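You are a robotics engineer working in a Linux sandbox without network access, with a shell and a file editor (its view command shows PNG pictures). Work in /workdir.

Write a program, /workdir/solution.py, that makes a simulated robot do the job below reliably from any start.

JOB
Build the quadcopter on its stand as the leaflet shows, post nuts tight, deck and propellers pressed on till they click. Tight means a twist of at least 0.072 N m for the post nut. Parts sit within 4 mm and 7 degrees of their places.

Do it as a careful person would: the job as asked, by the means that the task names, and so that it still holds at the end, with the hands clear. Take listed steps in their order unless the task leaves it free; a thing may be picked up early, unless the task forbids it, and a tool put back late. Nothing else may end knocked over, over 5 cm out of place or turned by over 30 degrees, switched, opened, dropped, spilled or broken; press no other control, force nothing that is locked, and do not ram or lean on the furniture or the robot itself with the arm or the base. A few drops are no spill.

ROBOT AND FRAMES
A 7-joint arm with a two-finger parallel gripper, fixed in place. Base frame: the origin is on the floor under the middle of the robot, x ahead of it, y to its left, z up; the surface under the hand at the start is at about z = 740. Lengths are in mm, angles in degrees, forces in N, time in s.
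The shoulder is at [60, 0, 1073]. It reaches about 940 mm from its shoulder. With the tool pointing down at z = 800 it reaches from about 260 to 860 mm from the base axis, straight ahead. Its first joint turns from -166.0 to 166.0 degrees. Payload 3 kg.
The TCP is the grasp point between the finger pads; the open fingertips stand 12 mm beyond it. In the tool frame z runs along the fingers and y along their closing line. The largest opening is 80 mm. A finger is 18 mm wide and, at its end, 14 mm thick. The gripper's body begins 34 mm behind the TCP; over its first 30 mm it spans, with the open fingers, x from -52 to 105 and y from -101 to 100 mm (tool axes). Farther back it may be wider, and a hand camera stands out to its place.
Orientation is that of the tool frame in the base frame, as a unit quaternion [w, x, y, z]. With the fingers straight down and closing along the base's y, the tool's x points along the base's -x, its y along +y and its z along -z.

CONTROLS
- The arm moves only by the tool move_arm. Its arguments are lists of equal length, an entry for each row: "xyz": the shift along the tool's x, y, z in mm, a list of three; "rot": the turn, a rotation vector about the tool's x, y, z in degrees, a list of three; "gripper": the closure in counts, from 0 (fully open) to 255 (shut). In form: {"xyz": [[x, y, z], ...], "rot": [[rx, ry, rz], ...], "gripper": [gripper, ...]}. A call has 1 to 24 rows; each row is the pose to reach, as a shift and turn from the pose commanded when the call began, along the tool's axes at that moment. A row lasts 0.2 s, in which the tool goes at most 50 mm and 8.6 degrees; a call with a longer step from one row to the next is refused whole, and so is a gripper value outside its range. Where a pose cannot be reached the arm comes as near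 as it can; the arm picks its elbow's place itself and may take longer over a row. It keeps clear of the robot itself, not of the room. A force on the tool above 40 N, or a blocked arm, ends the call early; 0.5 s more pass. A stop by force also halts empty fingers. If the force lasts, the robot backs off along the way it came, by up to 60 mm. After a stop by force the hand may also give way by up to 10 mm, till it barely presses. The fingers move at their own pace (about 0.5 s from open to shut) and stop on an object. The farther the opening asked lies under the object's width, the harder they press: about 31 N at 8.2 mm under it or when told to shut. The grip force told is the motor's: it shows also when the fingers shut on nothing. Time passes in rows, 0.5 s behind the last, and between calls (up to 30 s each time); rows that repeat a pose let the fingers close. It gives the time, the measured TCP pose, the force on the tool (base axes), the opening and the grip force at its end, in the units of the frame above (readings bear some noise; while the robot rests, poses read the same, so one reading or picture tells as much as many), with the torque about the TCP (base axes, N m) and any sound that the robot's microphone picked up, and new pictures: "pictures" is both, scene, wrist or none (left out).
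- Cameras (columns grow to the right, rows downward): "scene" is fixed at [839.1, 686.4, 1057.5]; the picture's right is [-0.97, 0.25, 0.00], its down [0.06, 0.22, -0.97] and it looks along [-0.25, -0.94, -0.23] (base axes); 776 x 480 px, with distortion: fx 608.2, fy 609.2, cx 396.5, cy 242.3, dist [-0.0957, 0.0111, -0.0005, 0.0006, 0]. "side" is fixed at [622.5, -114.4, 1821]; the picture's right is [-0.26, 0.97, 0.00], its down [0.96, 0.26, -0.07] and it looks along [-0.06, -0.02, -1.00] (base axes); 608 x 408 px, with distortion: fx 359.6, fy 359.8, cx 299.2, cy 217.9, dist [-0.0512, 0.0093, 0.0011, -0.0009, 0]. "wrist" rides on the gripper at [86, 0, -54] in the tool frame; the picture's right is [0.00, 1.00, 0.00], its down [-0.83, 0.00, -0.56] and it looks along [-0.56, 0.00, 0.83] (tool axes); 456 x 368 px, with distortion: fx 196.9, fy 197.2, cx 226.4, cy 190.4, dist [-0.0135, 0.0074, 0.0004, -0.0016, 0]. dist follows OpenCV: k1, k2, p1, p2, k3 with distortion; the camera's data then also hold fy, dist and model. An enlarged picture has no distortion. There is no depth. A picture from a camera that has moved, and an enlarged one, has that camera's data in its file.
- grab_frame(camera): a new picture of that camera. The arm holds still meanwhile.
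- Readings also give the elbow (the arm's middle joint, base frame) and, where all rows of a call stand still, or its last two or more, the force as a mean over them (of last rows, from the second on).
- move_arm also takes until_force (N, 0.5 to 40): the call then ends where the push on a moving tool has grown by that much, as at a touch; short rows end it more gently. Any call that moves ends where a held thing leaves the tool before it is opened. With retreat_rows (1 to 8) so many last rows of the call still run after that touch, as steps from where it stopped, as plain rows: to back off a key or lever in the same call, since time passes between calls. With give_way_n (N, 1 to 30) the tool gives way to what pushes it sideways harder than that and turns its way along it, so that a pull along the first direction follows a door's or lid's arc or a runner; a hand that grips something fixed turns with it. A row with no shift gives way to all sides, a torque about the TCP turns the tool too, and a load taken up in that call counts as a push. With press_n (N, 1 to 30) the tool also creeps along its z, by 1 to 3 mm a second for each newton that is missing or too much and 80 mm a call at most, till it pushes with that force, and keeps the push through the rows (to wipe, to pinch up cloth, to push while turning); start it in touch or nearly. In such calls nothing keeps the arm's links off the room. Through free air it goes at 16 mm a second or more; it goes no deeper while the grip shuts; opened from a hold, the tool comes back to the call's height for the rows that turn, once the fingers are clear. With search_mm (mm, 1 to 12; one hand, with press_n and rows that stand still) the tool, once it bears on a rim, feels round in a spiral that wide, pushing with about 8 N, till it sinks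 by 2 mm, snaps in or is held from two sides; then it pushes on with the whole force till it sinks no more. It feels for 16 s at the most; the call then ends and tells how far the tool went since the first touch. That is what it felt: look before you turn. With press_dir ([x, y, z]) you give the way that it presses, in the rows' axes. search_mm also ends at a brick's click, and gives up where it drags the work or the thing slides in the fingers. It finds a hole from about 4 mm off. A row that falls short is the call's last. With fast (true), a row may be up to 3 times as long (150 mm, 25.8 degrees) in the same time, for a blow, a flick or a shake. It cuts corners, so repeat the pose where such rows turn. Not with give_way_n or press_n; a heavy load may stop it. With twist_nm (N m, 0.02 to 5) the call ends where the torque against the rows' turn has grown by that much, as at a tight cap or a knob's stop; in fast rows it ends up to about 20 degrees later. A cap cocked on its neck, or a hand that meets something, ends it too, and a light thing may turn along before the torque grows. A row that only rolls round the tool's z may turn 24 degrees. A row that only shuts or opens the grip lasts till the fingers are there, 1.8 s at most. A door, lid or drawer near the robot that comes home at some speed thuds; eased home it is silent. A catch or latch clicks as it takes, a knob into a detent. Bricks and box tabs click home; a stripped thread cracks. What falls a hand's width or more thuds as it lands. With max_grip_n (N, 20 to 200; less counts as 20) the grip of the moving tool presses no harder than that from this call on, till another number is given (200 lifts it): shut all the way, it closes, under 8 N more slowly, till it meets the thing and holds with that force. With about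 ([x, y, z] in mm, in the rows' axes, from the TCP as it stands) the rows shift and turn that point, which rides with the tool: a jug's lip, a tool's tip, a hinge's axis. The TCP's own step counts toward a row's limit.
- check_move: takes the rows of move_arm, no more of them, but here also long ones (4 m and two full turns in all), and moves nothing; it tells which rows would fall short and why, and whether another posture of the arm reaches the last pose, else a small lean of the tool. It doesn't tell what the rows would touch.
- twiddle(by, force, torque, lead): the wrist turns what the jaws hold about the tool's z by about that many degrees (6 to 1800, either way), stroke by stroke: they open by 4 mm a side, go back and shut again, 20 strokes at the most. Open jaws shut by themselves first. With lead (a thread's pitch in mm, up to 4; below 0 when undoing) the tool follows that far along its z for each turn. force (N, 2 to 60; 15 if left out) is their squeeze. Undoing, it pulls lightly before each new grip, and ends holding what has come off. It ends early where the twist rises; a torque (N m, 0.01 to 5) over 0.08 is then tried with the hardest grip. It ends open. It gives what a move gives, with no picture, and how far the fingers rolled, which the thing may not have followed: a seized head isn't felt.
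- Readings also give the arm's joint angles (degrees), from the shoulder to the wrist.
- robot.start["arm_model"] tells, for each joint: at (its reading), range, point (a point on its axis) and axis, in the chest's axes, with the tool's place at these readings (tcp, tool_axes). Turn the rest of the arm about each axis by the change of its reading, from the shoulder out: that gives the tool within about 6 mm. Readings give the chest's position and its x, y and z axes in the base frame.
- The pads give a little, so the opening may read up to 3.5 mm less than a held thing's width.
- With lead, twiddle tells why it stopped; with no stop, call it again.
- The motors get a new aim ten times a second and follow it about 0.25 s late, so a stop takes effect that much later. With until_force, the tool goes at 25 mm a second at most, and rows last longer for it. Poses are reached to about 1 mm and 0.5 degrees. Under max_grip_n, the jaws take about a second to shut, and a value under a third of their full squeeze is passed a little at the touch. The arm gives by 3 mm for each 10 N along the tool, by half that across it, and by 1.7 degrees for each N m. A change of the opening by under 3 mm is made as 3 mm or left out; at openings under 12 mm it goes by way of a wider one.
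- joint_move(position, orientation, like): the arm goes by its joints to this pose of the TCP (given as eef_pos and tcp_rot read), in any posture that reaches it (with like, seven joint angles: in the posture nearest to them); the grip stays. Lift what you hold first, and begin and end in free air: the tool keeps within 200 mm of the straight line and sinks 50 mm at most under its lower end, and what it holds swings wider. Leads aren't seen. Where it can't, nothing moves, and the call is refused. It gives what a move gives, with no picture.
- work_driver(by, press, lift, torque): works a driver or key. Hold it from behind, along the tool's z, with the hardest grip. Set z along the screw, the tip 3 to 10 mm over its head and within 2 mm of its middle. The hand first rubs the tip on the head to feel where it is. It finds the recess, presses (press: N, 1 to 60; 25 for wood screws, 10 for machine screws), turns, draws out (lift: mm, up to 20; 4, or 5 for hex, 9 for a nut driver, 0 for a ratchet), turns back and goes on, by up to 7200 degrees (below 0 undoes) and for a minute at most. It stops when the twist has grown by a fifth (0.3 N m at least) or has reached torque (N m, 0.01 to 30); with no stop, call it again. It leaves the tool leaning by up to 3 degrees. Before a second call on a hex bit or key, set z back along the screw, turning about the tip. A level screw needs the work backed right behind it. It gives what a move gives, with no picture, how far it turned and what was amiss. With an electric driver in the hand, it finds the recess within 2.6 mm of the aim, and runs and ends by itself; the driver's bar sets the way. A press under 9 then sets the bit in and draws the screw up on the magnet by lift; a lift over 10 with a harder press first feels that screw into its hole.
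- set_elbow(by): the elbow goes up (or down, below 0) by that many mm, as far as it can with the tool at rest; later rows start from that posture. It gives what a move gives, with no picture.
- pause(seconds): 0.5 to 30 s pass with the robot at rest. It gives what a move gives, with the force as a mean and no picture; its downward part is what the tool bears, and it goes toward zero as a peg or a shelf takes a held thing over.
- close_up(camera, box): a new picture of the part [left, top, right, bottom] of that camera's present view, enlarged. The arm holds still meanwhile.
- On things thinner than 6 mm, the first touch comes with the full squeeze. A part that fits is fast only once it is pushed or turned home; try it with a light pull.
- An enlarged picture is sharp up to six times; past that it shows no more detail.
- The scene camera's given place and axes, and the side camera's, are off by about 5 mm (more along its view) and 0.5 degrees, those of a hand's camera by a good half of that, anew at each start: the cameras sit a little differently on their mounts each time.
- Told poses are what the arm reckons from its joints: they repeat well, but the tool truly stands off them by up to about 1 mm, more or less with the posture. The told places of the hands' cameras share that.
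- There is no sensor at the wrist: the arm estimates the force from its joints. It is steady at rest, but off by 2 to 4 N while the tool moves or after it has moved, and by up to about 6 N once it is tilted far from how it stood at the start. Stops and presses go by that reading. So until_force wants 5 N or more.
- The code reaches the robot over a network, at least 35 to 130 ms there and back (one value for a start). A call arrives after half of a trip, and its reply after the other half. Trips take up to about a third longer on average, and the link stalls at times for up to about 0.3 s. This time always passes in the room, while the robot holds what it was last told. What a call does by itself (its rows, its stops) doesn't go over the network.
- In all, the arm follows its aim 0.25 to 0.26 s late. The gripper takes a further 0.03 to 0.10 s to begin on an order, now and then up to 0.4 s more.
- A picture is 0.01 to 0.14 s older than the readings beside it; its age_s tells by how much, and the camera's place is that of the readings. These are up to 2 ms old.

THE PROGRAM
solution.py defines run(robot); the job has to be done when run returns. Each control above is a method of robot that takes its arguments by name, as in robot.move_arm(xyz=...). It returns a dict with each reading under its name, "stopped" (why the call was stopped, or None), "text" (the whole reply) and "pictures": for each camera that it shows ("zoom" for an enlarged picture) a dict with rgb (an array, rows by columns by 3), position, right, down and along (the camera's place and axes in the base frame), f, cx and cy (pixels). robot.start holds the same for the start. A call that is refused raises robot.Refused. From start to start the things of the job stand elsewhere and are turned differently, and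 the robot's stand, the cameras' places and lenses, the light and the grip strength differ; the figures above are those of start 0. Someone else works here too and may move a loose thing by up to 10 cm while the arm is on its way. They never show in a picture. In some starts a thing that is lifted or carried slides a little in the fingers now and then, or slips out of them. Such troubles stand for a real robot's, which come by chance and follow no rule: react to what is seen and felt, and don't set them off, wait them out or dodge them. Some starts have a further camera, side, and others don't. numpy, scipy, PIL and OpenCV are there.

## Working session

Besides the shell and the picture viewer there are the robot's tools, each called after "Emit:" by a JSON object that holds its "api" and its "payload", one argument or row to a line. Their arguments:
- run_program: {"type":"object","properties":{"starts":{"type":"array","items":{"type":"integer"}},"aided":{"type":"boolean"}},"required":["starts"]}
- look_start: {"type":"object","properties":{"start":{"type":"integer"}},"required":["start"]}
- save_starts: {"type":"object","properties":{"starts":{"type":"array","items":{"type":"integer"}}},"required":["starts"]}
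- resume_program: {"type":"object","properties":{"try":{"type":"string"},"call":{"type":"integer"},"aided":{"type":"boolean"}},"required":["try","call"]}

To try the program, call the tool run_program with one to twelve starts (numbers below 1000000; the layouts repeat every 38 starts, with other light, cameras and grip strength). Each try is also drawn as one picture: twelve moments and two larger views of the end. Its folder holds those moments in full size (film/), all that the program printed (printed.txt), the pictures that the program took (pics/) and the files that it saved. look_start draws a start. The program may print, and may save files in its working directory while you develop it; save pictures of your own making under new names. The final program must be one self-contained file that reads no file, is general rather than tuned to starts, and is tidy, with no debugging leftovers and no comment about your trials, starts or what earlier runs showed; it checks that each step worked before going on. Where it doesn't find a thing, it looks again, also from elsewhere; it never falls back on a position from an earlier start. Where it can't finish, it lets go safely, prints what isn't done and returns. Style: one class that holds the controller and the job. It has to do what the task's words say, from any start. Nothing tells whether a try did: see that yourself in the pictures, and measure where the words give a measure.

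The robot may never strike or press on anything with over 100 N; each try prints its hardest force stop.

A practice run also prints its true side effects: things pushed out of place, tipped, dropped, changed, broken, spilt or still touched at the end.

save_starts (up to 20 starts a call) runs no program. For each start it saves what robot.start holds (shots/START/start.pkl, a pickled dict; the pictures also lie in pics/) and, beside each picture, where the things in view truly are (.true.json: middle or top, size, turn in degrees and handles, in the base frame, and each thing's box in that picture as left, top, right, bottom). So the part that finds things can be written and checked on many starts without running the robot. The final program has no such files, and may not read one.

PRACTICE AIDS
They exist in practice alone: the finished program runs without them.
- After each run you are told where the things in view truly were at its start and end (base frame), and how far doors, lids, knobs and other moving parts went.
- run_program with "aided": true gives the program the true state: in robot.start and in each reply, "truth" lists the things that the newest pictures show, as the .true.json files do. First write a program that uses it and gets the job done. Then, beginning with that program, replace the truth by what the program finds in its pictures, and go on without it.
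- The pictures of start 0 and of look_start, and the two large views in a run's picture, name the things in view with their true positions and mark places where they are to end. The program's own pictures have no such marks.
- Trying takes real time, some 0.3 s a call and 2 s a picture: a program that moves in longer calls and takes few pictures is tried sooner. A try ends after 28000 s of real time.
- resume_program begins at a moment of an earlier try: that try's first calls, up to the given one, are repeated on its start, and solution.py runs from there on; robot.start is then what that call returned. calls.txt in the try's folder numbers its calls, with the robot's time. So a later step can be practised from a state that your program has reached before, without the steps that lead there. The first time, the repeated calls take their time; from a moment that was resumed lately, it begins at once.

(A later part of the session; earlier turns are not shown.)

```bash
cd /workdir; cat dev/p2.py
```

```text
# ---------------------------------------------------------------- the robot and the kit

TABLE = 740.0
DOWN = pose(pitch=180)
MAT_COLOUR = np.array([130.0, 152.0, 170.0])
# The map of the bench: cells around the stand, in the stand's axes (x to its front).
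CELL = 4.0
GRID = np.mgrid[-560:400:CELL, -660:660:CELL, 0:1].transpose(1, 2, 3, 0)[:, :, 0]

# Ranges of hue, saturation and value once the picture is balanced on the blue mat.
COLOURS = {
    "red": [((342, 373), (0.33, 1), (45, 999))],
    "orange": [((13, 32), (0.6, 1), (100, 999))],
    "brass": [((36, 70), (0.55, 1), (35, 999)), ((45, 70), (0.25, 1), (50, 999))],
    "wood": [((24, 50), (0.28, 0.64), (70, 999))],
    "green": [((105, 163), (0.27, 1), (35, 999))],
    "teal": [((165, 197), (0.4, 1), (35, 999))],
    "blue": [((214, 250), (0.4, 1), (45, 999))],
    "mat": [((180, 240), (0.08, 0.5), (55, 999))],
    "table": [((20, 58), (0.2, 0.85), (40, 999))],
    "white": [((0, 360), (0, 0.11), (135, 999)), ((0, 120), (0, 0.2), (135, 999))],
    "grey": [((0, 360), (0, 0.25), (45, 135))],
    "black": [((0, 360), (0, 0.26), (0, 104)), ((0, 360), (0, 0.14), (0, 140)), ((0, 360), (0, 1), (0, 34))],
    "steel": [((0, 360), (0, 0.16), (0, 999))],
    "label": [((0, 360), (0, 0.17), (0, 999)), ((0, 360), (0, 0.3), (0, 70))],
}

# The hand without its fingers, as boxes (x0, x1, y0, y1, z0, z1) in the tool's axes.
HAND = np.array([(-24, 24, -102, 102, -60, -34), (-32, 32, -104, 104, -115, -50), (-53, -24, -21, 21, -90, -44),
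                 (70, 108, -16, 16, -90, -49), (24, 80, -8, 8, -105, -62), (-50, 50, -50, 50, -270, -100),
                 (-88, 0, -88, 45, -160, -108)], float)
HAND_CORNERS = np.array([corner for sides in HAND.reshape(-1, 3, 2) for corner in itertools.product(*sides)])

# An upright nut's pose in the axes of one that lies on its side.
NUT_ON_SIDE = pose(z=7, pitch=90) @ pose(z=-8)
SHAPES = {"plate": plate_shape(), "red arm": arm_shape("red"), "black arm": arm_shape("black"),
          "power board": power_shape(), "nut": nut_shape(), "lying nut": moved(NUT_ON_SIDE, nut_shape()),
          "camera": camera_shape(), "autopilot": autopilot_shape(), "deck": deck_shape(), "battery": battery_shape(),
          "white propeller": propeller_shape("white", -1), "orange propeller": propeller_shape("orange", 1)}
COUNTS = {"red arm": 2, "black arm": 2, "nut": 4, "lying nut": 4, "white propeller": 2, "orange propeller": 2}

# For each part, by the last word of its name: the grips to fit it with, and further ones that only serve to shift it.
ROUND, LEANS = range(0, 360, 30), (0, 15, -15, 30, -28, 42)
GRIPS = {
    "plate": grips(55.8, (-3, 0.2), (0, 12, -12, 24, -24), leans=LEANS),
    "arm": grips(14.2, (1.2,), leans=LEANS),
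    "board": grips(53.9, (-2.5, 0.2), (0, 8, -8), QUARTERS),
    "nut": grips(14, (4,), yaws=ROUND),
    "lying nut": grips(14, (0.8,), (4,), (0,), (45,)),
    "camera": grips(19.1, (9.5,)),
    "autopilot": grips(53.8, (-2.5, 0.2), (0, 8, -8), QUARTERS),
    "deck": grips(33.6, (4.5,)),
    "battery": grips(26.2, (13.6,), (0, 10, -10)) + grips(59.4, (13.6,), yaws=SIDES),
    "propeller": grips(14, (2,), leans=(0, 15, -15, 30)),
}
SHIFTS = {
    "plate": (grips(55.8, (-3, 0.2), (0, 24, -24, 45, -45), leans=LEANS) + grips(44.1, (6,), (20, -20), leans=LEANS)
              + [(pose(yaw=90) @ grip, width) for grip, width in grips(44.1, (6,), (20, -20), leans=LEANS)]
              + grips(27.4, (4.5,), (48,), leans=LEANS) + grips(27.4, (4.5,), (48,), SIDES, LEANS)),
    "arm": grips(27.2, (8,), (54.9,), ROUND, LEANS) + grips(14.2, (0.8,), leans=LEANS),
    "board": grips(53.9, (-2.5, 0.2), yaws=QUARTERS, leans=LEANS),
    "nut": grips(14, (4, 9), yaws=ROUND, leans=LEANS),
    "lying nut": grips(14, (1.5, 4), (0, -5, 5), leans=LEANS) + grips(28.1, (1.5, 4), (6,), SIDES, LEANS),
    "camera": grips(19.1, (6, 13), leans=LEANS) + grips(28, (9,), (4.5,), SIDES, LEANS),
    "autopilot": grips(53.8, (-2.5, 0.2), yaws=QUARTERS, leans=LEANS),
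    "deck": grips(33.6, (4.5,), (0, 15, -15), leans=LEANS) + grips(67.4, (2,), yaws=SIDES, leans=LEANS),
    "battery": grips(26.2, (10,), (0, 15, -15), leans=LEANS) + grips(59.4, (12,), yaws=SIDES, leans=LEANS),
    "propeller": grips(14, (2, 8.3), leans=LEANS),
}


# How far above its seat a part first meets its guides, how far above it a first touch may leave it, and from how high it may be let go.
ENTRY = {"plate": 7, "arm": 16, "board": 12, "nut": 9, "camera": 8.5, "autopilot": 12, "deck": 5, "battery": 12.5,
         "propeller": 8.5}
SHORT = {"nut": 6.6, "deck": 3.2, "propeller": 4.5}
DROP = {"arm": 4.5}
HOVER = 45.0
# The twist to which the nuts are done up (0.072 N m is tight), their thread's pitch, and the least turn that runs one down.
TWIST, PITCH, RUN_DOWN = 0.11, 0.7, 1700
# Ways to look at a spot, as (slant of the line of sight, lean of the tool), and first guesses of how a part may lie.
AIMS = [(3, 15), (15, 10), (28, 0), (38, 0), (38, -15), (50, -25)]
STARTS = [np.eye(4), pose(z=10), pose(z=5, roll=12), pose(z=5, roll=-12), pose(z=5, pitch=8), pose(z=5, pitch=-8),
          pose(z=3, roll=25), pose(z=3, roll=-25)]


def family(kind):
    return kind if kind in GRIPS else kind.split()[-1]


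def guises(kind):
    """The kinds under which a part may be seen."""
    return ("lying nut", "nut") if kind.endswith("nut") else (kind,)


class Setback(Exception):
    """A step did not work out."""


class Stuck(Exception):
    """The job cannot go on."""


class QuadcopterBuilder:
    """The controller of the arm and its camera, and the job."""

    def __init__(self, robot):
        self.robot = robot
        start = robot.start
        self.note(start)
        self.opening = 80.0
        arm = start["arm_model"]
        self.arm = {key: np.array(arm[key], float) for key in ("at", "range", "point", "axis")}
        self.arm["axis"] /= norm(self.arm["axis"], axis=1)[:, None]
        self.arm["point"] += start["chest position"]
        self.arm["tool"] = self.frame(np.add(arm["tcp"], start["chest position"]), arm["tool_axes"])
        self.shoulder = self.arm["point"][0]
        wide = start["pictures"]["wrist"]
        self.wide = {"f": wide["f"], "centre": np.array([wide["cx"], wide["cy"]]), "size": wide["rgb"].shape[1::-1]}
        self.eye = inv(self.tool) @ self.frame(wide["position"], [wide[k] for k in ("right", "down", "along")])
        self.mount = np.eye(4)
        self.gains = np.ones(3)
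        self.models = {kind: model_of(shape) for kind, shape in SHAPES.items()}
        self.models["stand"] = model_of(stand_shape(), 3.0)
        self.patterns = {kind: pattern_of(shape, 2.0) for kind, shape in SHAPES.items()}
        self.patterns["stand"] = pattern_of(stand_shape(), 5.0)
        self.models["stack"] = model_of(plate_shape() + around(QUARTERS, moved(pose(20, 20, 10), nut_shape())))
        self.models["leaflet"] = model_of(bar([(0, 0), (-185, 0), (-185, 260)], 210, None), 6.0)
        self.models["pads"] = pads_model()
        self.stand = None
        self.table = TABLE
        self.scenery = np.zeros((0, 3))
        self.regions = {}
        self.leaflet = None
        self.loose = []
        self.built = []
        self.held = None
        self.clicked = False

    # ------------------------------------------------------------ kinematics

    @staticmethod
    def frame(position, axes):
        T = np.eye(4)
        T[:3, :3], T[:3, 3] = Rotation.from_matrix(np.array(axes, float).T).as_matrix(), position
        return T

    def forward(self, joints):
        """The tool's pose, and a point and the axis of each joint."""
        T, points, axes = np.eye(4), [], []
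        for point, axis, angle in zip(self.arm["point"], self.arm["axis"], np.radians(joints - self.arm["at"])):
            points.append(apply(T, point))
            axes.append(T[:3, :3] @ axis)
            turn = np.eye(4)
            turn[:3, :3] = cv2.Rodrigues(axis * angle)[0]
            turn[:3, 3] = point - turn[:3, :3] @ point
            T = T @ turn
        return T @ self.arm["tool"], np.array(points), np.array(axes)

    def bearing(self, point):
        return np.degrees(np.arctan2(point[1] - self.shoulder[1], point[0] - self.shoulder[0]))

    def posture(self, goal, seed=None, spare=1.0):
        """Joint angles with the elbow up that reach a pose and keep off the joints' limits, or None."""
        low, high = (self.arm["range"] + spare * np.array([8, 6, 8, 4, 12, 8, 10])[:, None] * (1, -1)).T
        middle, free = (low[6] + high[6]) / 2, [0, 1, 3, 4, 5, 6]
        bearing = self.bearing(apply(goal, (0, 0, -200)))
        joints = np.array([bearing, 20, 0, 110, 0, 50, bearing - yaw_of(goal)]) if seed is None else seed.copy()
        for _ in range(25):
            T, points, axes = self.forward(joints)
            miss = np.r_[goal[:3, 3] - T[:3, 3], 300 * cv2.Rodrigues(goal[:3, :3] @ T[:3, :3].T)[0].ravel()]
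            if norm(miss) < 0.3:
                if seed is None:
                    joints[6] = middle + wrap(joints[6] - middle)
                return joints if np.all((joints > low) & (joints < high)) else None
            J = np.c_[np.cross(axes, T[:3, 3] - points), 300 * axes].T[:, free]
            step = np.degrees(np.linalg.solve(J.T @ J + 100 * np.eye(6), J.T @ miss))
            joints[free] += step * min(1.0, 25 / np.abs(step).max())
        return None

    # ------------------------------------------------------------ room for the hand

    def obstacles(self, but=None):
        """Points on everything that the hand must keep off."""
        things = self.loose + self.built + ([] if self.stand is None else [{"kind": "stand", "pose": self.stand}])
        return np.vstack([self.scenery] + [self.cloud(thing) for thing in things if thing is not but])

    def room(self, tool, opening, cloud, carried=False, fingers=True):
        """The gap between the hand at a pose and the nearest of some points; below zero where they meet."""
        half = opening / 2
        boxes = [HAND]
        if fingers:
            for y0, y1, x, z0, z1 in ((0, 14, 9, -34, 12), (0, 20, 10.5, -34, -6), (0, 26, 10.5, -34, -14)):
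                boxes.append([(-x, x, half + y0, half + y1, z0, z1), (-x, x, -half - y1, -half - y0, z0, z1)])
        if carried and self.held:
            corners = apply(self.held["pose"], self.models[self.held["kind"]]["corners"])
            boxes.append([np.c_[corners.min(0), corners.max(0)].ravel()])
        boxes = np.vstack(boxes).reshape(-1, 3, 2)
        local = apply(inv(tool), cloud)
        gap = 30.0
        local = local[np.all((local > boxes[..., 0].min(0) - gap) & (local < boxes[..., 1].max(0) + gap), axis=1)]
        for sides in boxes:
            near = local[local[:, 2] < sides[2, 1] + gap]
            beyond = np.maximum(sides[:, 0] - near, near - sides[:, 1])
            gap = (norm(np.maximum(beyond, 0), axis=1) + np.minimum(beyond.max(1), 0)).min(initial=gap)
        return min(gap, apply(tool, HAND_CORNERS)[:, 2].min() - self.table)

    # ------------------------------------------------------------ motion

    def note(self, reply):
        """Keep the readings of a reply."""
        w, x, y, z = reply["tcp_rot"]
        self.tool = self.frame(reply["eef_pos"], Rotation.from_quat([x, y, z, w]).as_matrix().T)
        self.joints = np.array(reply["joint angles"], float)
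        self.width = reply["gripper_width"]
        self.force = np.array(reply["wrist_force"], float)
        self.rested = False
        return reply

    def command(self, name, **arguments):
        """Give the robot an order and keep its readings. Notices a click, and a held part that gets away."""
        try:
            reply = self.note(getattr(self.robot, name)(**arguments))
        except self.robot.Refused as why:
            raise Setback(f"an order was refused: {why}")
        self.clicked |= any(sound in str(reply.get("heard")) for sound in ("click", "snap"))
        if self.held and ("left the tool" in str(reply["stopped"]) or self.width < self.held["width"] - 5):
            held, self.held = self.held, None
            place = self.tool @ held["pose"]
            self.loose.append({"kind": held["kind"], "pose": pose(*place[:2, 3], self.table, yaw_of(place))})
            self.jaws(min(80.0, held["width"] + 5))
            raise Setback(f"the {held['kind']} slipped out of the fingers")
        return reply

    def rows(self, steps, **options):
        """One call of move_arm, through shifts and turns in the tool's axes."""
        closure = int(round(np.clip(255 * (1 - self.opening / 80), 0, 255)))
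        return self.command("move_arm", xyz=[[float(v) for v in step[:3]] for step in steps],
                            rot=[[float(v) for v in step[3:]] for step in steps], gripper=[closure] * len(steps), **options)

    def glide(self, goal, stride=35.0, **options):
        """Go to a pose along a straight line. With a force limit the move may end at a touch."""
        while True:
            step = step_of(inv(self.tool) @ goal)
            count = int(max(norm(step[:3]) / stride, norm(step[3:]) / 7)) + 1
            reply = self.rows([step * (k + 1) / count for k in range(min(count, 24))], **options)
            if reply["stopped"] and "until_force" not in options:
                raise Setback("a move was stopped: " + reply["stopped"])
            if count <= 24 or reply["stopped"]:
                return reply

    def settle(self, goal, within=0.25):
        """Go to a pose and take out what is left of the error."""
        for _ in range(4):
            self.glide(goal, 20.0)
            miss = step_of(inv(self.tool) @ goal)
            if norm(miss[:3]) < within and norm(miss[3:]) < within:
                return
        if norm(miss[:3]) > 2 or norm(miss[3:]) > 2:
            raise Setback("the arm does not reach a pose")

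    def jaws(self, opening):
        """Open or shut the fingers; once more if a force halts them."""
        if opening != self.opening:
            self.opening = opening
            if self.rows([np.zeros(6)] * 3)["stopped"] and opening > 0:
                self.rows([np.zeros(6)] * 3)

    def swing(self, joints):
        """Go to a posture by the joints, in pieces that each stay near a straight line."""
        first = self.joints.copy()
        pieces = int(np.abs(joints - first)[:6].max() / 50) + 1
        for k in range(1, pieces + 1):
            aim = first + (joints - first) * k / pieces
            T = self.forward(aim)[0]
            x, y, z, w = Rotation.from_matrix(T[:3, :3]).as_quat()
            reply = self.command("joint_move", position=T[:3, 3].tolist(), orientation=[w, x, y, z], like=aim.tolist())
            if reply["stopped"]:
                raise Setback("a move was stopped: " + reply["stopped"])

    def travel(self, goal):
        """Go to a pose in free air by the lowest way that clears everything; failing that, with the arm drawn up in between."""
        cloud = self.obstacles()
        for detour, level in itertools.product((False, True), (0, 110, 170, 250, 330)):
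< truncated lines 286-341 >
...re(tool) if self.room(tool, self.width, cloud, carried=True) > 25 else None
            if joints is not None and abs(joints[6] - self.joints[6]) < 200:
                return self.travel(tool)
        raise Setback("no place to look from")

    def balance(self, view):
        """Set the colour gains so that the mat, the bluest large thing in a picture, has its known colour."""
        pixels = view["smooth"][::3, ::3].reshape(-1, 3)
        pixels = pixels[pixels.min(1) > 60]
        if len(pixels) > 500:
            order = np.argsort(pixels[:, 2] / pixels[:, 0])
            self.gains = MAT_COLOUR / np.median(pixels[order[int(0.75 * len(order)):int(0.95 * len(order))]], axis=0)
            view["masks"] = {}

    def mask(self, view, colour):
        """Where a picture shows a colour; never on the fingers."""
        masks = view["masks"]
        if not masks:
            masks["hsv"] = cv2.cvtColor((view["smooth"] * self.gains).astype(np.float32), cv2.COLOR_RGB2HSV)
            masks["fingers"] = np.zeros(view["smooth"].shape[:2], np.uint8)
            for points, _ in finger_shape(view["width"]):
                outline = project(view, apply(inv(view["told"] @ self.mount) @ view["tool"], points))
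                cv2.fillConvexPoly(masks["fingers"], cv2.convexHull(outline.astype(np.int32)), 1)
        if colour not in masks:
            hue, saturation, value = cv2.split(masks["hsv"])
            found = np.zeros(hue.shape, bool)
            for (h0, h1), (s0, s1), (v0, v1) in COLOURS[colour]:
                found |= ((hue - h0) % 360 <= h1 - h0) & (saturation >= s0) & (saturation <= s1) & (value >= v0) & (value <= v1)
            masks[colour] = cv2.GaussianBlur((found & (masks["fingers"] == 0)).astype(np.float32), (0, 0), 0.8)
        return masks[colour]

    def ground(self, view, pixels, height):
        """Where the rays of some pixels meet a level plane."""
        camera = view["told"] @ self.mount
        rays = np.c_[(pixels - view["centre"]) / view["f"], np.ones(len(pixels))] @ camera[:3, :3].T
        return camera[:3, 3] + rays * ((height - camera[2, 3]) / np.minimum(rays[:, 2], -0.05))[:, None]

    # ------------------------------------------------------------ finding by colour

    def likeness(self, pattern, view, spots, level, count=70):
        """How well a pattern fits a picture at spots (x, y of its anchor, and yaw), from 0 to 1."""
        world = inv(view["told"] @ self.mount).astype(np.float32)
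        spots = np.asarray(spots, np.float32)
        cos, sin = np.cos(np.radians(spots[:, 2:])), np.sin(np.radians(spots[:, 2:]))

        def share(points, image):
            x, y, z = (points[:count] - (*pattern["anchor"][:2], -level)).astype(np.float32).T
            X, Y = spots[:, :1] + cos * x - sin * y, spots[:, 1:2] + sin * x + cos * y
            u, v, w = (row[0] * X + row[1] * Y + (row[2] * z + row[3]) for row in world[:3])
            scale = np.float32(view["f"]) / np.maximum(w, 1)
            u, v = u * scale + np.float32(view["centre"][0]), v * scale + np.float32(view["centre"][1])
            return np.concatenate([cv2.remap(image, u[k:k + 30000], v[k:k + 30000], cv2.INTER_LINEAR).mean(1)
                                   for k in range(0, len(u), 30000)])

        inside = np.prod([(0.08 + 0.92 * share(points, self.mask(view, colour))) ** weight
                          for weight, (colour, points) in zip(pattern["weights"], pattern["groups"].items())], axis=0)
        return inside * (1 - share(pattern["ring"], self.mask(view, next(iter(pattern["groups"])))))

    def spot(self, name, view, allowed=None, most=4, known=()):
        """The best places of a pattern in a picture, apart from known things, as (likeness, pose on the table)."""
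        pattern, level = self.patterns[name], self.table
        cell, anchor = pattern["cell"], pattern["anchor"]
        rows, columns = np.nonzero((self.mask(view, next(iter(pattern["groups"]))) > 0.6) & ~self.outline(view, known))
        places = self.ground(view, np.c_[columns, rows], level + anchor[2])
        if allowed is not None:
            places = places[allowed(places)]
        places = np.unique(np.round(places[:, :2] / (1.7 * cell)), axis=0) * 1.7 * cell
        if not len(places):
            return []
        spots = np.c_[np.repeat(places, 45, axis=0), np.tile(np.arange(0, 360, 8), len(places))]
        spots = spots[np.argsort(-self.likeness(pattern, view, spots, level, 12))[:4000]]
        spots = spots[np.argsort(-self.likeness(pattern, view, spots, level))]
        middle = complex(*(pattern["middle"] - anchor)[:2])
        found = []
        while len(spots) and len(found) < most:
            middles = spots[:, 0] + 1j * spots[:, 1] + middle * np.exp(1j * np.radians(spots[:, 2]))
            found.append(max((self.polish(pattern, view, middles[0], spots[0, 2] + turn, level) for turn in QUARTERS),
                             key=lambda item: item[0]))
            spots = spots[np.abs(middles - middles[0]) > 8 * cell]
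        return sorted(found, key=lambda item: -item[0])

    def polish(self, pattern, view, middle, yaw, level):
        """The best place of a pattern near a guess of its middle (as x + iy) and yaw."""
        moves = np.array(list(itertools.product((0, -1, 1), repeat=3))) * (pattern["cell"], pattern["cell"], 4)
        best, lever = np.array([middle.real, middle.imag, yaw]), complex(*(pattern["anchor"] - pattern["middle"])[:2])
        for size in (1, 1, 1, 0.5, 0.5, 0.25):
            tries = best + size * moves
            anchors = tries[:, 0] + 1j * tries[:, 1] + lever * np.exp(1j * np.radians(tries[:, 2]))
            scores = self.likeness(pattern, view, np.c_[anchors.real, anchors.imag, tries[:, 2]], level)
            best = tries[scores.argmax()]
        return float(scores.max()), pose(*best[:2], level, best[2]) @ pose(*-pattern["middle"][:2])

    # ------------------------------------------------------------ measuring by edges

    def visible(self, model, T, view, blockers=()):
        """The edge points of a model that a picture should show. Blockers are things that may hide them."""
        camera = view["told"] @ self.mount
        local = inv(camera) @ T
        points, eye = model["points"], inv(local)[:3, 3]
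        front1, front2 = (np.sum(model[key] * (eye - points), axis=1) > 0 for key in ("n1", "n2"))
        crease = np.sum(model["n1"] * model["n2"], axis=1) < 0.87
        pixels = project(view, apply(local, points))
        framed = ((pixels > 4) & (pixels < np.array(view["tone"].shape[1::-1]) - 5)).all(1)
        index = np.flatnonzero(((front1 != front2) | (front1 & crease)) & framed)
        index = index[~hidden(model["hulls"], points[index], eye, -0.12)]
        screens = [(planes_of(finger_shape(view["width"] + 1.6)), view["tool"], 0.7)]
        screens += [(self.models[other["kind"]]["hulls"], other["pose"], -0.12) for other in blockers]
        screens += [(self.models[other["kind"]]["hulls"], other["pose"], 0.7) for other in view["held"]]
        for hulls, place, margin in screens:
            back = inv(place)
            index = index[~hidden(hulls, apply(back @ T, points[index]), apply(back, camera[:3, 3]), margin)]
        return index

    @staticmethod
    def nearest_edges(view, pixels, across, reach):
        """For each pixel, the offset along a direction to the most likely edge, and that edge's strength."""
        offsets = np.arange(-np.ceil(reach) - 2, np.ceil(reach) + 2.5)
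        line = pixels[:, None] + offsets[None, :, None] * across[:, None]
        along = across[:, None, ::-1] * (1, -1)
        profile = sum(cv2.remap(view["tone"], (line + k * along).astype(np.float32), None, cv2.INTER_LINEAR,
                                borderMode=cv2.BORDER_REPLICATE) for k in (-1.5, 0, 1.5)) / 3
        slope = norm(profile[:, 2:] - profile[:, :-2], axis=2)
        before, here, after = slope[:, :-2], slope[:, 1:-1], slope[:, 2:]
        strength = here * ((here >= before) & (here > after))
        best = np.arange(len(pixels)), (np.sqrt(strength) * np.exp(-(offsets[2:-2] / reach) ** 2)).argmax(1)
        bend = np.minimum(before[best] - 2 * here[best] + after[best], -1e-6)
        return offsets[2:-2][best[1]] + np.clip((before[best] - after[best]) / bend / 2, -0.5, 0.5), strength[best]

    def fit(self, model, T, views, slack, reaches=(2, 1.3, 0.8, 0.5, 0.35), blockers=(), play=()):
        """Fit a model's pose to the edges in pictures, within reaches that shrink from pass to pass.

        slack tells how far the pose may be off along and about its own axes. With such a play of the camera's
        mount, that is fitted too. Returns the pose and the share of the model's edges that the pictures show there.
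        """
        jobs = [(view, self.visible(model, T, view, blockers)) for view in views]
        jobs = [(view, index) for view, index in jobs if len(index) > 8]
        if not jobs:
            return T, 0.0
        prior = 0.5 / np.maximum(np.r_[slack, play], 1e-3) ** 2
        total = np.zeros(len(prior))
        for reach in reaches:
            blocks = []
            for view, index in jobs:
                local = inv(view["told"] @ self.mount) @ T
                points = apply(local, model["points"][index])
                pixels = project(view, points)
                along = project(view, points + 0.1 * model["along"][index] @ local[:3, :3].T) - pixels
                across = along[:, ::-1] * (1, -1) / (norm(along, axis=1)[:, None] + 1e-9)
                scale = view["f"] / np.median(points[:, 2])
                offset, strength = self.nearest_edges(view, pixels, across, max(2.0, reach * scale))
                pull = np.c_[across, -np.sum(across * points[:, :2], axis=1) / points[:, 2]] * view["f"] / points[:, 2:]
                own = pull @ local[:3, :3]
                rates = [own, np.radians(np.cross(model["points"][index], own))]
                rates += [-pull, -np.radians(np.cross(points, pull))] if play else []
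                blocks.append((np.hstack(rates) / scale, offset / scale, model["weight"][index],
                               np.clip((strength - 0.03) / 0.15, 0, 1), np.full(len(index), max(0.5 / scale, reach / 4))))
            J, miss, weight, strength, spread = (np.concatenate(column) for column in zip(*blocks))
            step = np.zeros(len(prior))
            for loose in (2, 2, 1, 1, 1):
                trust = weight * strength / (1 + ((miss - J @ step) / spread / loose) ** 2) ** 2
                step = np.linalg.solve(J.T @ (J * trust[:, None]) + np.diag(prior), J.T @ (trust * miss) - prior * total)
            total += step
            T = T @ nudge(step)
            if play:
                self.mount = self.mount @ nudge(step[6:])
        shown = (np.abs(miss - J @ step) < 2.5 * spread) * np.minimum(2 * strength, 1)
        return T, float(weight @ shown / weight.sum())

    # ------------------------------------------------------------ getting to know the bench

    def find_stand(self):
        """Scan the room from above until the stand shows. Returns a picture of it."""
        self.glide(raised(self.tool, max(0, TABLE + 330 - self.tool[2, 3])))
        first = self.bearing(self.tool[:3, 3])
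        bearings = sorted((-65, -25, 15, 55, 95, 135), key=lambda bearing: abs(wrap(bearing - first)))
        in_reach = lambda points: norm(points[:, :2] - self.shoulder[:2], axis=1) < 800
        for radius, bearing in itertools.product((480, 620), bearings):
            point = apply(pose(*self.shoulder[:2], TABLE, bearing), (radius, 0, 0))
            joints = self.posture(self.viewpoint(point, 420, bearing, 10, 18))
            if joints is None:
                continue
            self.swing(joints)
            view = self.shoot()
            self.balance(view)
            for score, place in self.spot("stand", view, lambda p: in_reach(p) & (norm(p - point, axis=1) < 420), most=1):
                if score < 0.4:
                    continue
                with contextlib.suppress(Setback):
                    self.look_down(place[:3, 3], 400, [(10, 15), (25, 0)])
                view = self.shoot(place[:3, 3], 200)
                self.balance(view)
                for score, place in self.spot("stand", view, in_reach, most=1):
                    place, shown = self.fit(self.models["stand"], place, [view], (5, 5, 0, 0, 0, 3), (6, 4, 3, 2, 1.5))
                    if score > 0.5 and shown > 0.5:
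                        self.stand = place
                        return [view]
        raise Setback("the stand is not to be seen")

    def calibrate(self, views):
        """See the stand from several sides, and fit the camera's mount: its aim by the stand, its place by the fingers."""
        model, centre = self.models["stand"], apply(self.stand, (0, 0, 15))
        corners = apply(self.stand, model["corners"])
        for turn, distance, slant, lean in ((-95, 230, 22, 0), (-30, 300, 38, 0), (30, 210, 15, 10), (100, 240, 22, 0),
                                            (185, 220, 20, 0)):
            tool = self.viewpoint(centre, distance, self.bearing(centre) + turn, slant, lean)
            if self.posture(tool) is not None:
                self.travel(tool)
                views = views + [self.shoot(corners, 6)]
        self.eye = self.eye @ nudge(np.mean([step_of(inv(view["reading"] @ self.eye) @ view["told"]) for view in views], axis=0))
        view = self.see_pads()
        for _ in range(3):
            self.fit_pads(view, [(0, 0, 0)])
            self.stand, shown = self.fit(model, self.stand, views, (5, 5, 5, 0.2, 0.2, 3), (5, 4, 3, 2, 1.5, 1, 0.7),
                                         play=(0, 0, 0, 1, 1, 1))
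        if shown < 0.45:
            raise Setback("the stand does not look as it should")
        self.table = self.stand[2, 3]

    def see_pads(self):
        """A picture in which the open fingers' pads stand out against the bench, and are found."""
        for away in (0, 90, 180):
            self.look_down(self.stand[:3, 3], 170, [(50, 0), (40, 0), (28, 0)], away)
            view = {**self.shoot(apply(self.tool, [(0, -50, 4), (0, 50, 4)]), 14), "width": 200}
            if self.fit_pads(view, itertools.product((-5, -2.5, 0, 2.5, 5), (-5, -2.5, 0, 2.5, 5), (-8, -4, 0, 4, 8))):
                return view
        raise Setback("the fingers do not show well")

    def fit_pads(self, view, guesses):
        """Shift the camera's mount so that the pads show where they are. Tells whether they were found."""
        camera = view["told"] @ self.mount
        T, shown = max((self.fit(self.models["pads"], camera @ pose(*guess) @ inv(camera) @ view["tool"], [view],
                                 (3, 3, 3, 0.6, 0, 0.6), (2.5, 1.7, 1, 0.6, 0.4, 0.3)) for guess in guesses), key=lambda item: item[1])
        if shown > 0.8:
            self.mount = inv(view["told"]) @ view["tool"] @ inv(T) @ camera
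        return shown > 0.8
```

```bash
cd /workdir; sed -n 280,345p dev/p2.py; cat dev/p3.py
```

```text
                raise Setback("a move was stopped: " + reply["stopped"])

    def travel(self, goal):
        """Go to a pose in free air by the lowest way that clears everything; failing that, with the arm drawn up in between."""
        cloud = self.obstacles()
        for detour, level in itertools.product((False, True), (0, 110, 170, 250, 330)):
            start, end = (raised(T, max(0, self.table + level - T[2, 3])) for T in (self.tool, goal))
            first, last = self.posture(start, self.joints, 0.3), self.posture(end, None, 0.3)
            if first is None:
                start, first = self.tool, self.joints
            if last is None:
                continue
            stops = [first] + [np.array([joints[0], 0, 0, 110, 0, 70, joints[6]]) for joints in (first, last) if detour] + [last]
            if all(self.room(self.forward(joints)[0], self.width, cloud, carried=True) > 22 for a, b in zip(stops, stops[1:])
                   for joints in np.linspace(a, b, int(np.abs(b - a).max() / 6) + 3)[1:]):
                if start[2, 3] > self.tool[2, 3] + 1:
                    self.glide(start)
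                for joints in stops[1:]:
                    self.swing(joints)
                if end[2, 3] > goal[2, 3] + 1:
                    self.glide(goal)
                return
        raise Setback("no clear way to a pose")

    # ------------------------------------------------------------ pictures

    def shoot(self, points=None, margin=0.0):
        """An enlarged picture from the hand camera of the space around some points, or of its whole view."""
        if not self.rested:
            self.command("pause", seconds=1.0)
            self.rested = True
        size = np.array(self.wide["size"], float)
        middle, half = size / 2, size / 2
        if points is not None:
            local = apply(inv(self.tool @ self.eye @ self.mount), np.atleast_2d(points))
            pixels, spread = project(self.wide, local), margin * self.wide["f"] / np.maximum(local[:, 2:], 30)
            low, high = np.clip((pixels - spread).min(0), 0, size), np.clip((pixels + spread).max(0), 0, size)
            half = size / 2 * max(((high - low) / size).max(), 1 / 6)
            middle = np.clip((low + high) / 2, half, size - half)
        corners = [int(v) for v in (*(middle - half), *(middle + half))]
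        picture = self.robot.close_up(camera="wrist", box=corners)["pictures"]["zoom"]
        told = self.frame(picture["position"], [picture[k] for k in ("right", "down", "along")])
        reading, self.tool = self.tool, told @ inv(self.eye)
        smooth = cv2.GaussianBlur(picture["rgb"].astype(np.float32), (0, 0), 0.7)
        return {"smooth": smooth, "tone": np.log(smooth + 25), "told": told, "f": picture["f"], "masks": {},
                "centre": np.array([picture["cx"], picture["cy"]]), "tool": self.tool, "reading": reading, "width": self.width,
                "held": [{**self.held, "pose": self.tool @ self.held["pose"]}] if self.held else []}

    def viewpoint(self, point, distance, yaw, slant, lean=0.0):
        """The tool pose from which the camera sees a point at a distance and slant, with the tool leaning so."""
        tool = pose(yaw=yaw, pitch=lean) @ DOWN
        sight = apply(pose(yaw=yaw, pitch=-slant), (0, 0, -distance))
        tool[:3, 3] = np.asarray(point) - sight - tool[:3, :3] @ self.eye[:3, 3]
        return tool

    def look_down(self, point, distance, aims, away=0):
        """Bring the camera over a point, by the first of some (slant, lean) aims that has room; turned away by some degrees if it can."""
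        cloud = self.obstacles()
        turns = sorted(range(-180, 180, 30), key=lambda turn: abs(abs(turn) - away))
        for (slant, lean), turn in itertools.product(aims, turns):
            tool = self.viewpoint(point, distance, yaw_of(self.tool) + turn, slant, lean)
            joints = self.posture(tool) if self.room(tool, self.width, cloud, carried=True) > 25 else None
            if joints is not None and abs(joints[6] - self.joints[6]) < 200:
                return self.travel(tool)
        raise Setback("no place to look from")

    def overview(self):
        """Pictures from above that cover the bench around the stand: enlarged ones, and whole ones."""
        near, wide = [], []
        for x, y in ((90, -310), (90, 0), (90, 310), (-160, 310), (-160, 0), (-160, -310)):
            self.look_down(apply(self.stand, (x, y, 0)), 390, [(0, 22), (12, 10), (22, 0), (22, -15), (35, -15)])
            near.append(self.shoot(apply(self.stand, [(x + a, y + b, 0) for a in (-170, 170) for b in (-200, 200)])))
            wide.append(self.shoot())
        return near, wide

    def sample(self, view, image, height=0.0):
        """An image's values where a picture shows the map's cells at a height; -1 where it does not show them."""
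        local = apply(inv(view["told"] @ self.mount) @ self.stand, GRID + (0, 0, height))
        image = np.where(view["masks"]["fingers"], -1, image).astype(np.float32)
        return cv2.remap(image, project(view, local).astype(np.float32), None, cv2.INTER_NEAREST, borderValue=-1)

    def within(self, region, points):
        """Which points lie in a region of the map."""
        cells = np.round((apply(inv(self.stand), points) - GRID[0, 0])[..., :2] / CELL).astype(int)
        cells = np.clip(cells, 0, np.array(region.shape) - 1)
        return region[cells[..., 0], cells[..., 1]]

    def outline(self, view, things):
        """Where a picture shows some things."""
        image = np.zeros(view["smooth"].shape[:2], np.uint8)
        for thing in things:
            local = inv(view["told"] @ self.mount) @ thing["pose"]
            for points, _ in self.models[thing["kind"]]["solids"]:
                points = apply(local, points)
                if points[:, 2].min() > 5:
                    cv2.fillConvexPoly(image, cv2.convexHull(project(view, points).astype(np.int32)), 1)
        return image > 0

    def chart(self, views):
        """Map the table and its mats, and find the leaflet: the outline that hides the table from every side."""
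        samples = {colour: np.array([self.sample(view, self.mask(view, colour)) for view in views])
                   for colour in ("mat", "green", "table")}
        seen = {colour: values.max(0) for colour, values in samples.items()}
        mat = np.sum(samples["mat"] > 0.5, axis=0) > np.sum(samples["mat"] >= 0, axis=0) / 2
        green = span_of(seen["green"] > 0.5)
        table = span_of((seen["table"] > 0.5) | green)
        self.regions = {"table": table, "green": green, "mat": span_of(mat & grown(table, -2), 3000)}
        bare = np.max(list(seen.values()), axis=0)
        covered = np.where(table & (bare >= 0), 1 - 2 * bare, 0).astype(np.float32)
        tries = []
        for yaw in np.arange(-40, 40, 1.5):
            kernel = np.zeros((141, 141), np.float32)
            for out, sign in ((-6, 1), (6, -1)):
                rim = apply(pose(yaw=yaw), [(x, y * (210 + out), 0) for x, y in ((-90, -1), (out, -1), (out, 1), (-90, 1))])
                cv2.polylines(kernel, [np.round(rim[:, 1::-1] / CELL + 70).astype(np.int32)], False, sign, 2)
            score = cv2.filter2D(covered, -1, kernel / np.abs(kernel).sum(), borderType=cv2.BORDER_CONSTANT)
            tries.append((score.max(), *GRID.reshape(-1, 3)[score.argmax()], yaw))
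        score, *place = max(tries)
        if score < 0.35:
            raise Setback("the leaflet is not to be seen")
        place = self.fit(self.models["leaflet"], self.stand @ pose(*place), views, (5, 5, 0, 0, 0, 1), (6, 4, 3))[0]
        self.leaflet = {"kind": "leaflet", "pose": place}

    def cloud(self, thing):
        return apply(thing["pose"], self.models[thing["kind"]]["cloud"])

    def take_stock(self, near, wide, kinds):
        """Find the loose parts of some kinds anew: the likeliest ones that do not lie in one another."""
        self.loose = [thing for thing in self.loose if thing["kind"] not in kinds]
        bench, found = grown(self.regions["table"], 4), []
        for kind, view in itertools.product(kinds, near):
            for score, place in self.spot(kind, view, lambda points: self.within(bench, points), COUNTS.get(kind, 1) + 1,
                                          [self.leaflet] + self.built):
                if score > 0.35:
                    place, shown = self.fit(self.models[kind], place, [view], (3, 3, 5, 2, 2, 4), (3, 2, 1.5, 1))
                    found.append({"kind": kind, "pose": place, "score": score * shown ** 2, "eye": view["told"][:3, 3]})
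        for thing in sorted(found, key=lambda thing: -thing["score"]):
            alike = [other for other in self.loose + self.built if other["kind"] in guises(thing["kind"])]
            if thing["score"] > 0.2 and len(alike) < COUNTS.get(thing["kind"], 1):
                taken = cKDTree(np.vstack([np.zeros((1, 3))] + [self.cloud(other) for other in self.loose])[:, :2])
                if np.mean(taken.query(self.cloud(thing)[:, :2])[0] < 3) < 0.3:
                    ray = thing["pose"][:3, 3] - thing.pop("eye")
                    guesses = [pose(*ray * (self.table + height - thing["pose"][2, 3]) / ray[2]) @ thing["pose"] for height in (0, 10)]
                    thing["pose"] = max((self.fit(self.models[thing["kind"]], guess, near + wide, (2, 2, 2, 2, 2, 2), (3, 2, 1.5))
                                         for guess in guesses), key=lambda item: item[1])[0]
                    self.loose.append(thing)

    def carve(self, views):
        """Map what else stands on the bench: the space in front of which no picture shows bare table or mat."""
        inner = grown(self.regions["table"], -6)
        on_mat = grown(self.regions["mat"], -1)
        lands = {"mat": grown(self.regions["mat"], 2), "green": grown(self.regions["green"], 2),
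                 "table": ~on_mat & ~grown(self.regions["green"], -1)}
        known = self.loose + self.built + [self.leaflet, {"kind": "stand", "pose": self.stand}]
        images = []
        for view in views:
            pixels = np.indices(view["smooth"].shape[1::-1]).T
            places = self.ground(view, pixels.reshape(-1, 2), self.table).reshape(*pixels.shape[:2], 3)
            bare = sum(self.mask(view, colour) * self.within(land, places) for colour, land in lands.items()) > 0.7
            bare = grown(grown(bare, 2), -2) if view["f"] > 1.2 * self.wide["f"] else bare
            bare |= grown(self.outline(view, known), 3)
            block = grown(self.mask(view, "table") > 0.4, 1) & self.within(on_mat, places)
            images.append([np.where(self.within(inner, places), free, -1) for free in (bare, bare | block)])
        points, below = [], inner
        for height in (9, 15, 23, 32, 45, 57, 70):
            seen = np.array([self.sample(view, pair[height > 10], height) for view, pair in zip(views, images)])
            sure = np.sum(seen == 0, axis=0) >= (1 if height < 10 else 2)
            below = inner & (seen.max(0) < 1) & (sure | below & (height > 10))
            below = binary_opening(below, np.ones((9, 9) if height > 32 else (2, 2)))
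            points.append(GRID[below & ~grown(below, -1) | below & (np.indices(inner.shape).sum(0) % 3 == 0)] + (0, 0, height))
        rear = GRID[self.regions["table"]][:, 0].min()
        wall = np.mgrid[rear:rear + 1, -660:660:20, 0:700:20].reshape(3, -1).T
        self.scenery = np.vstack([apply(self.stand, np.vstack(points + [wall])), self.cloud(self.leaflet)])
```

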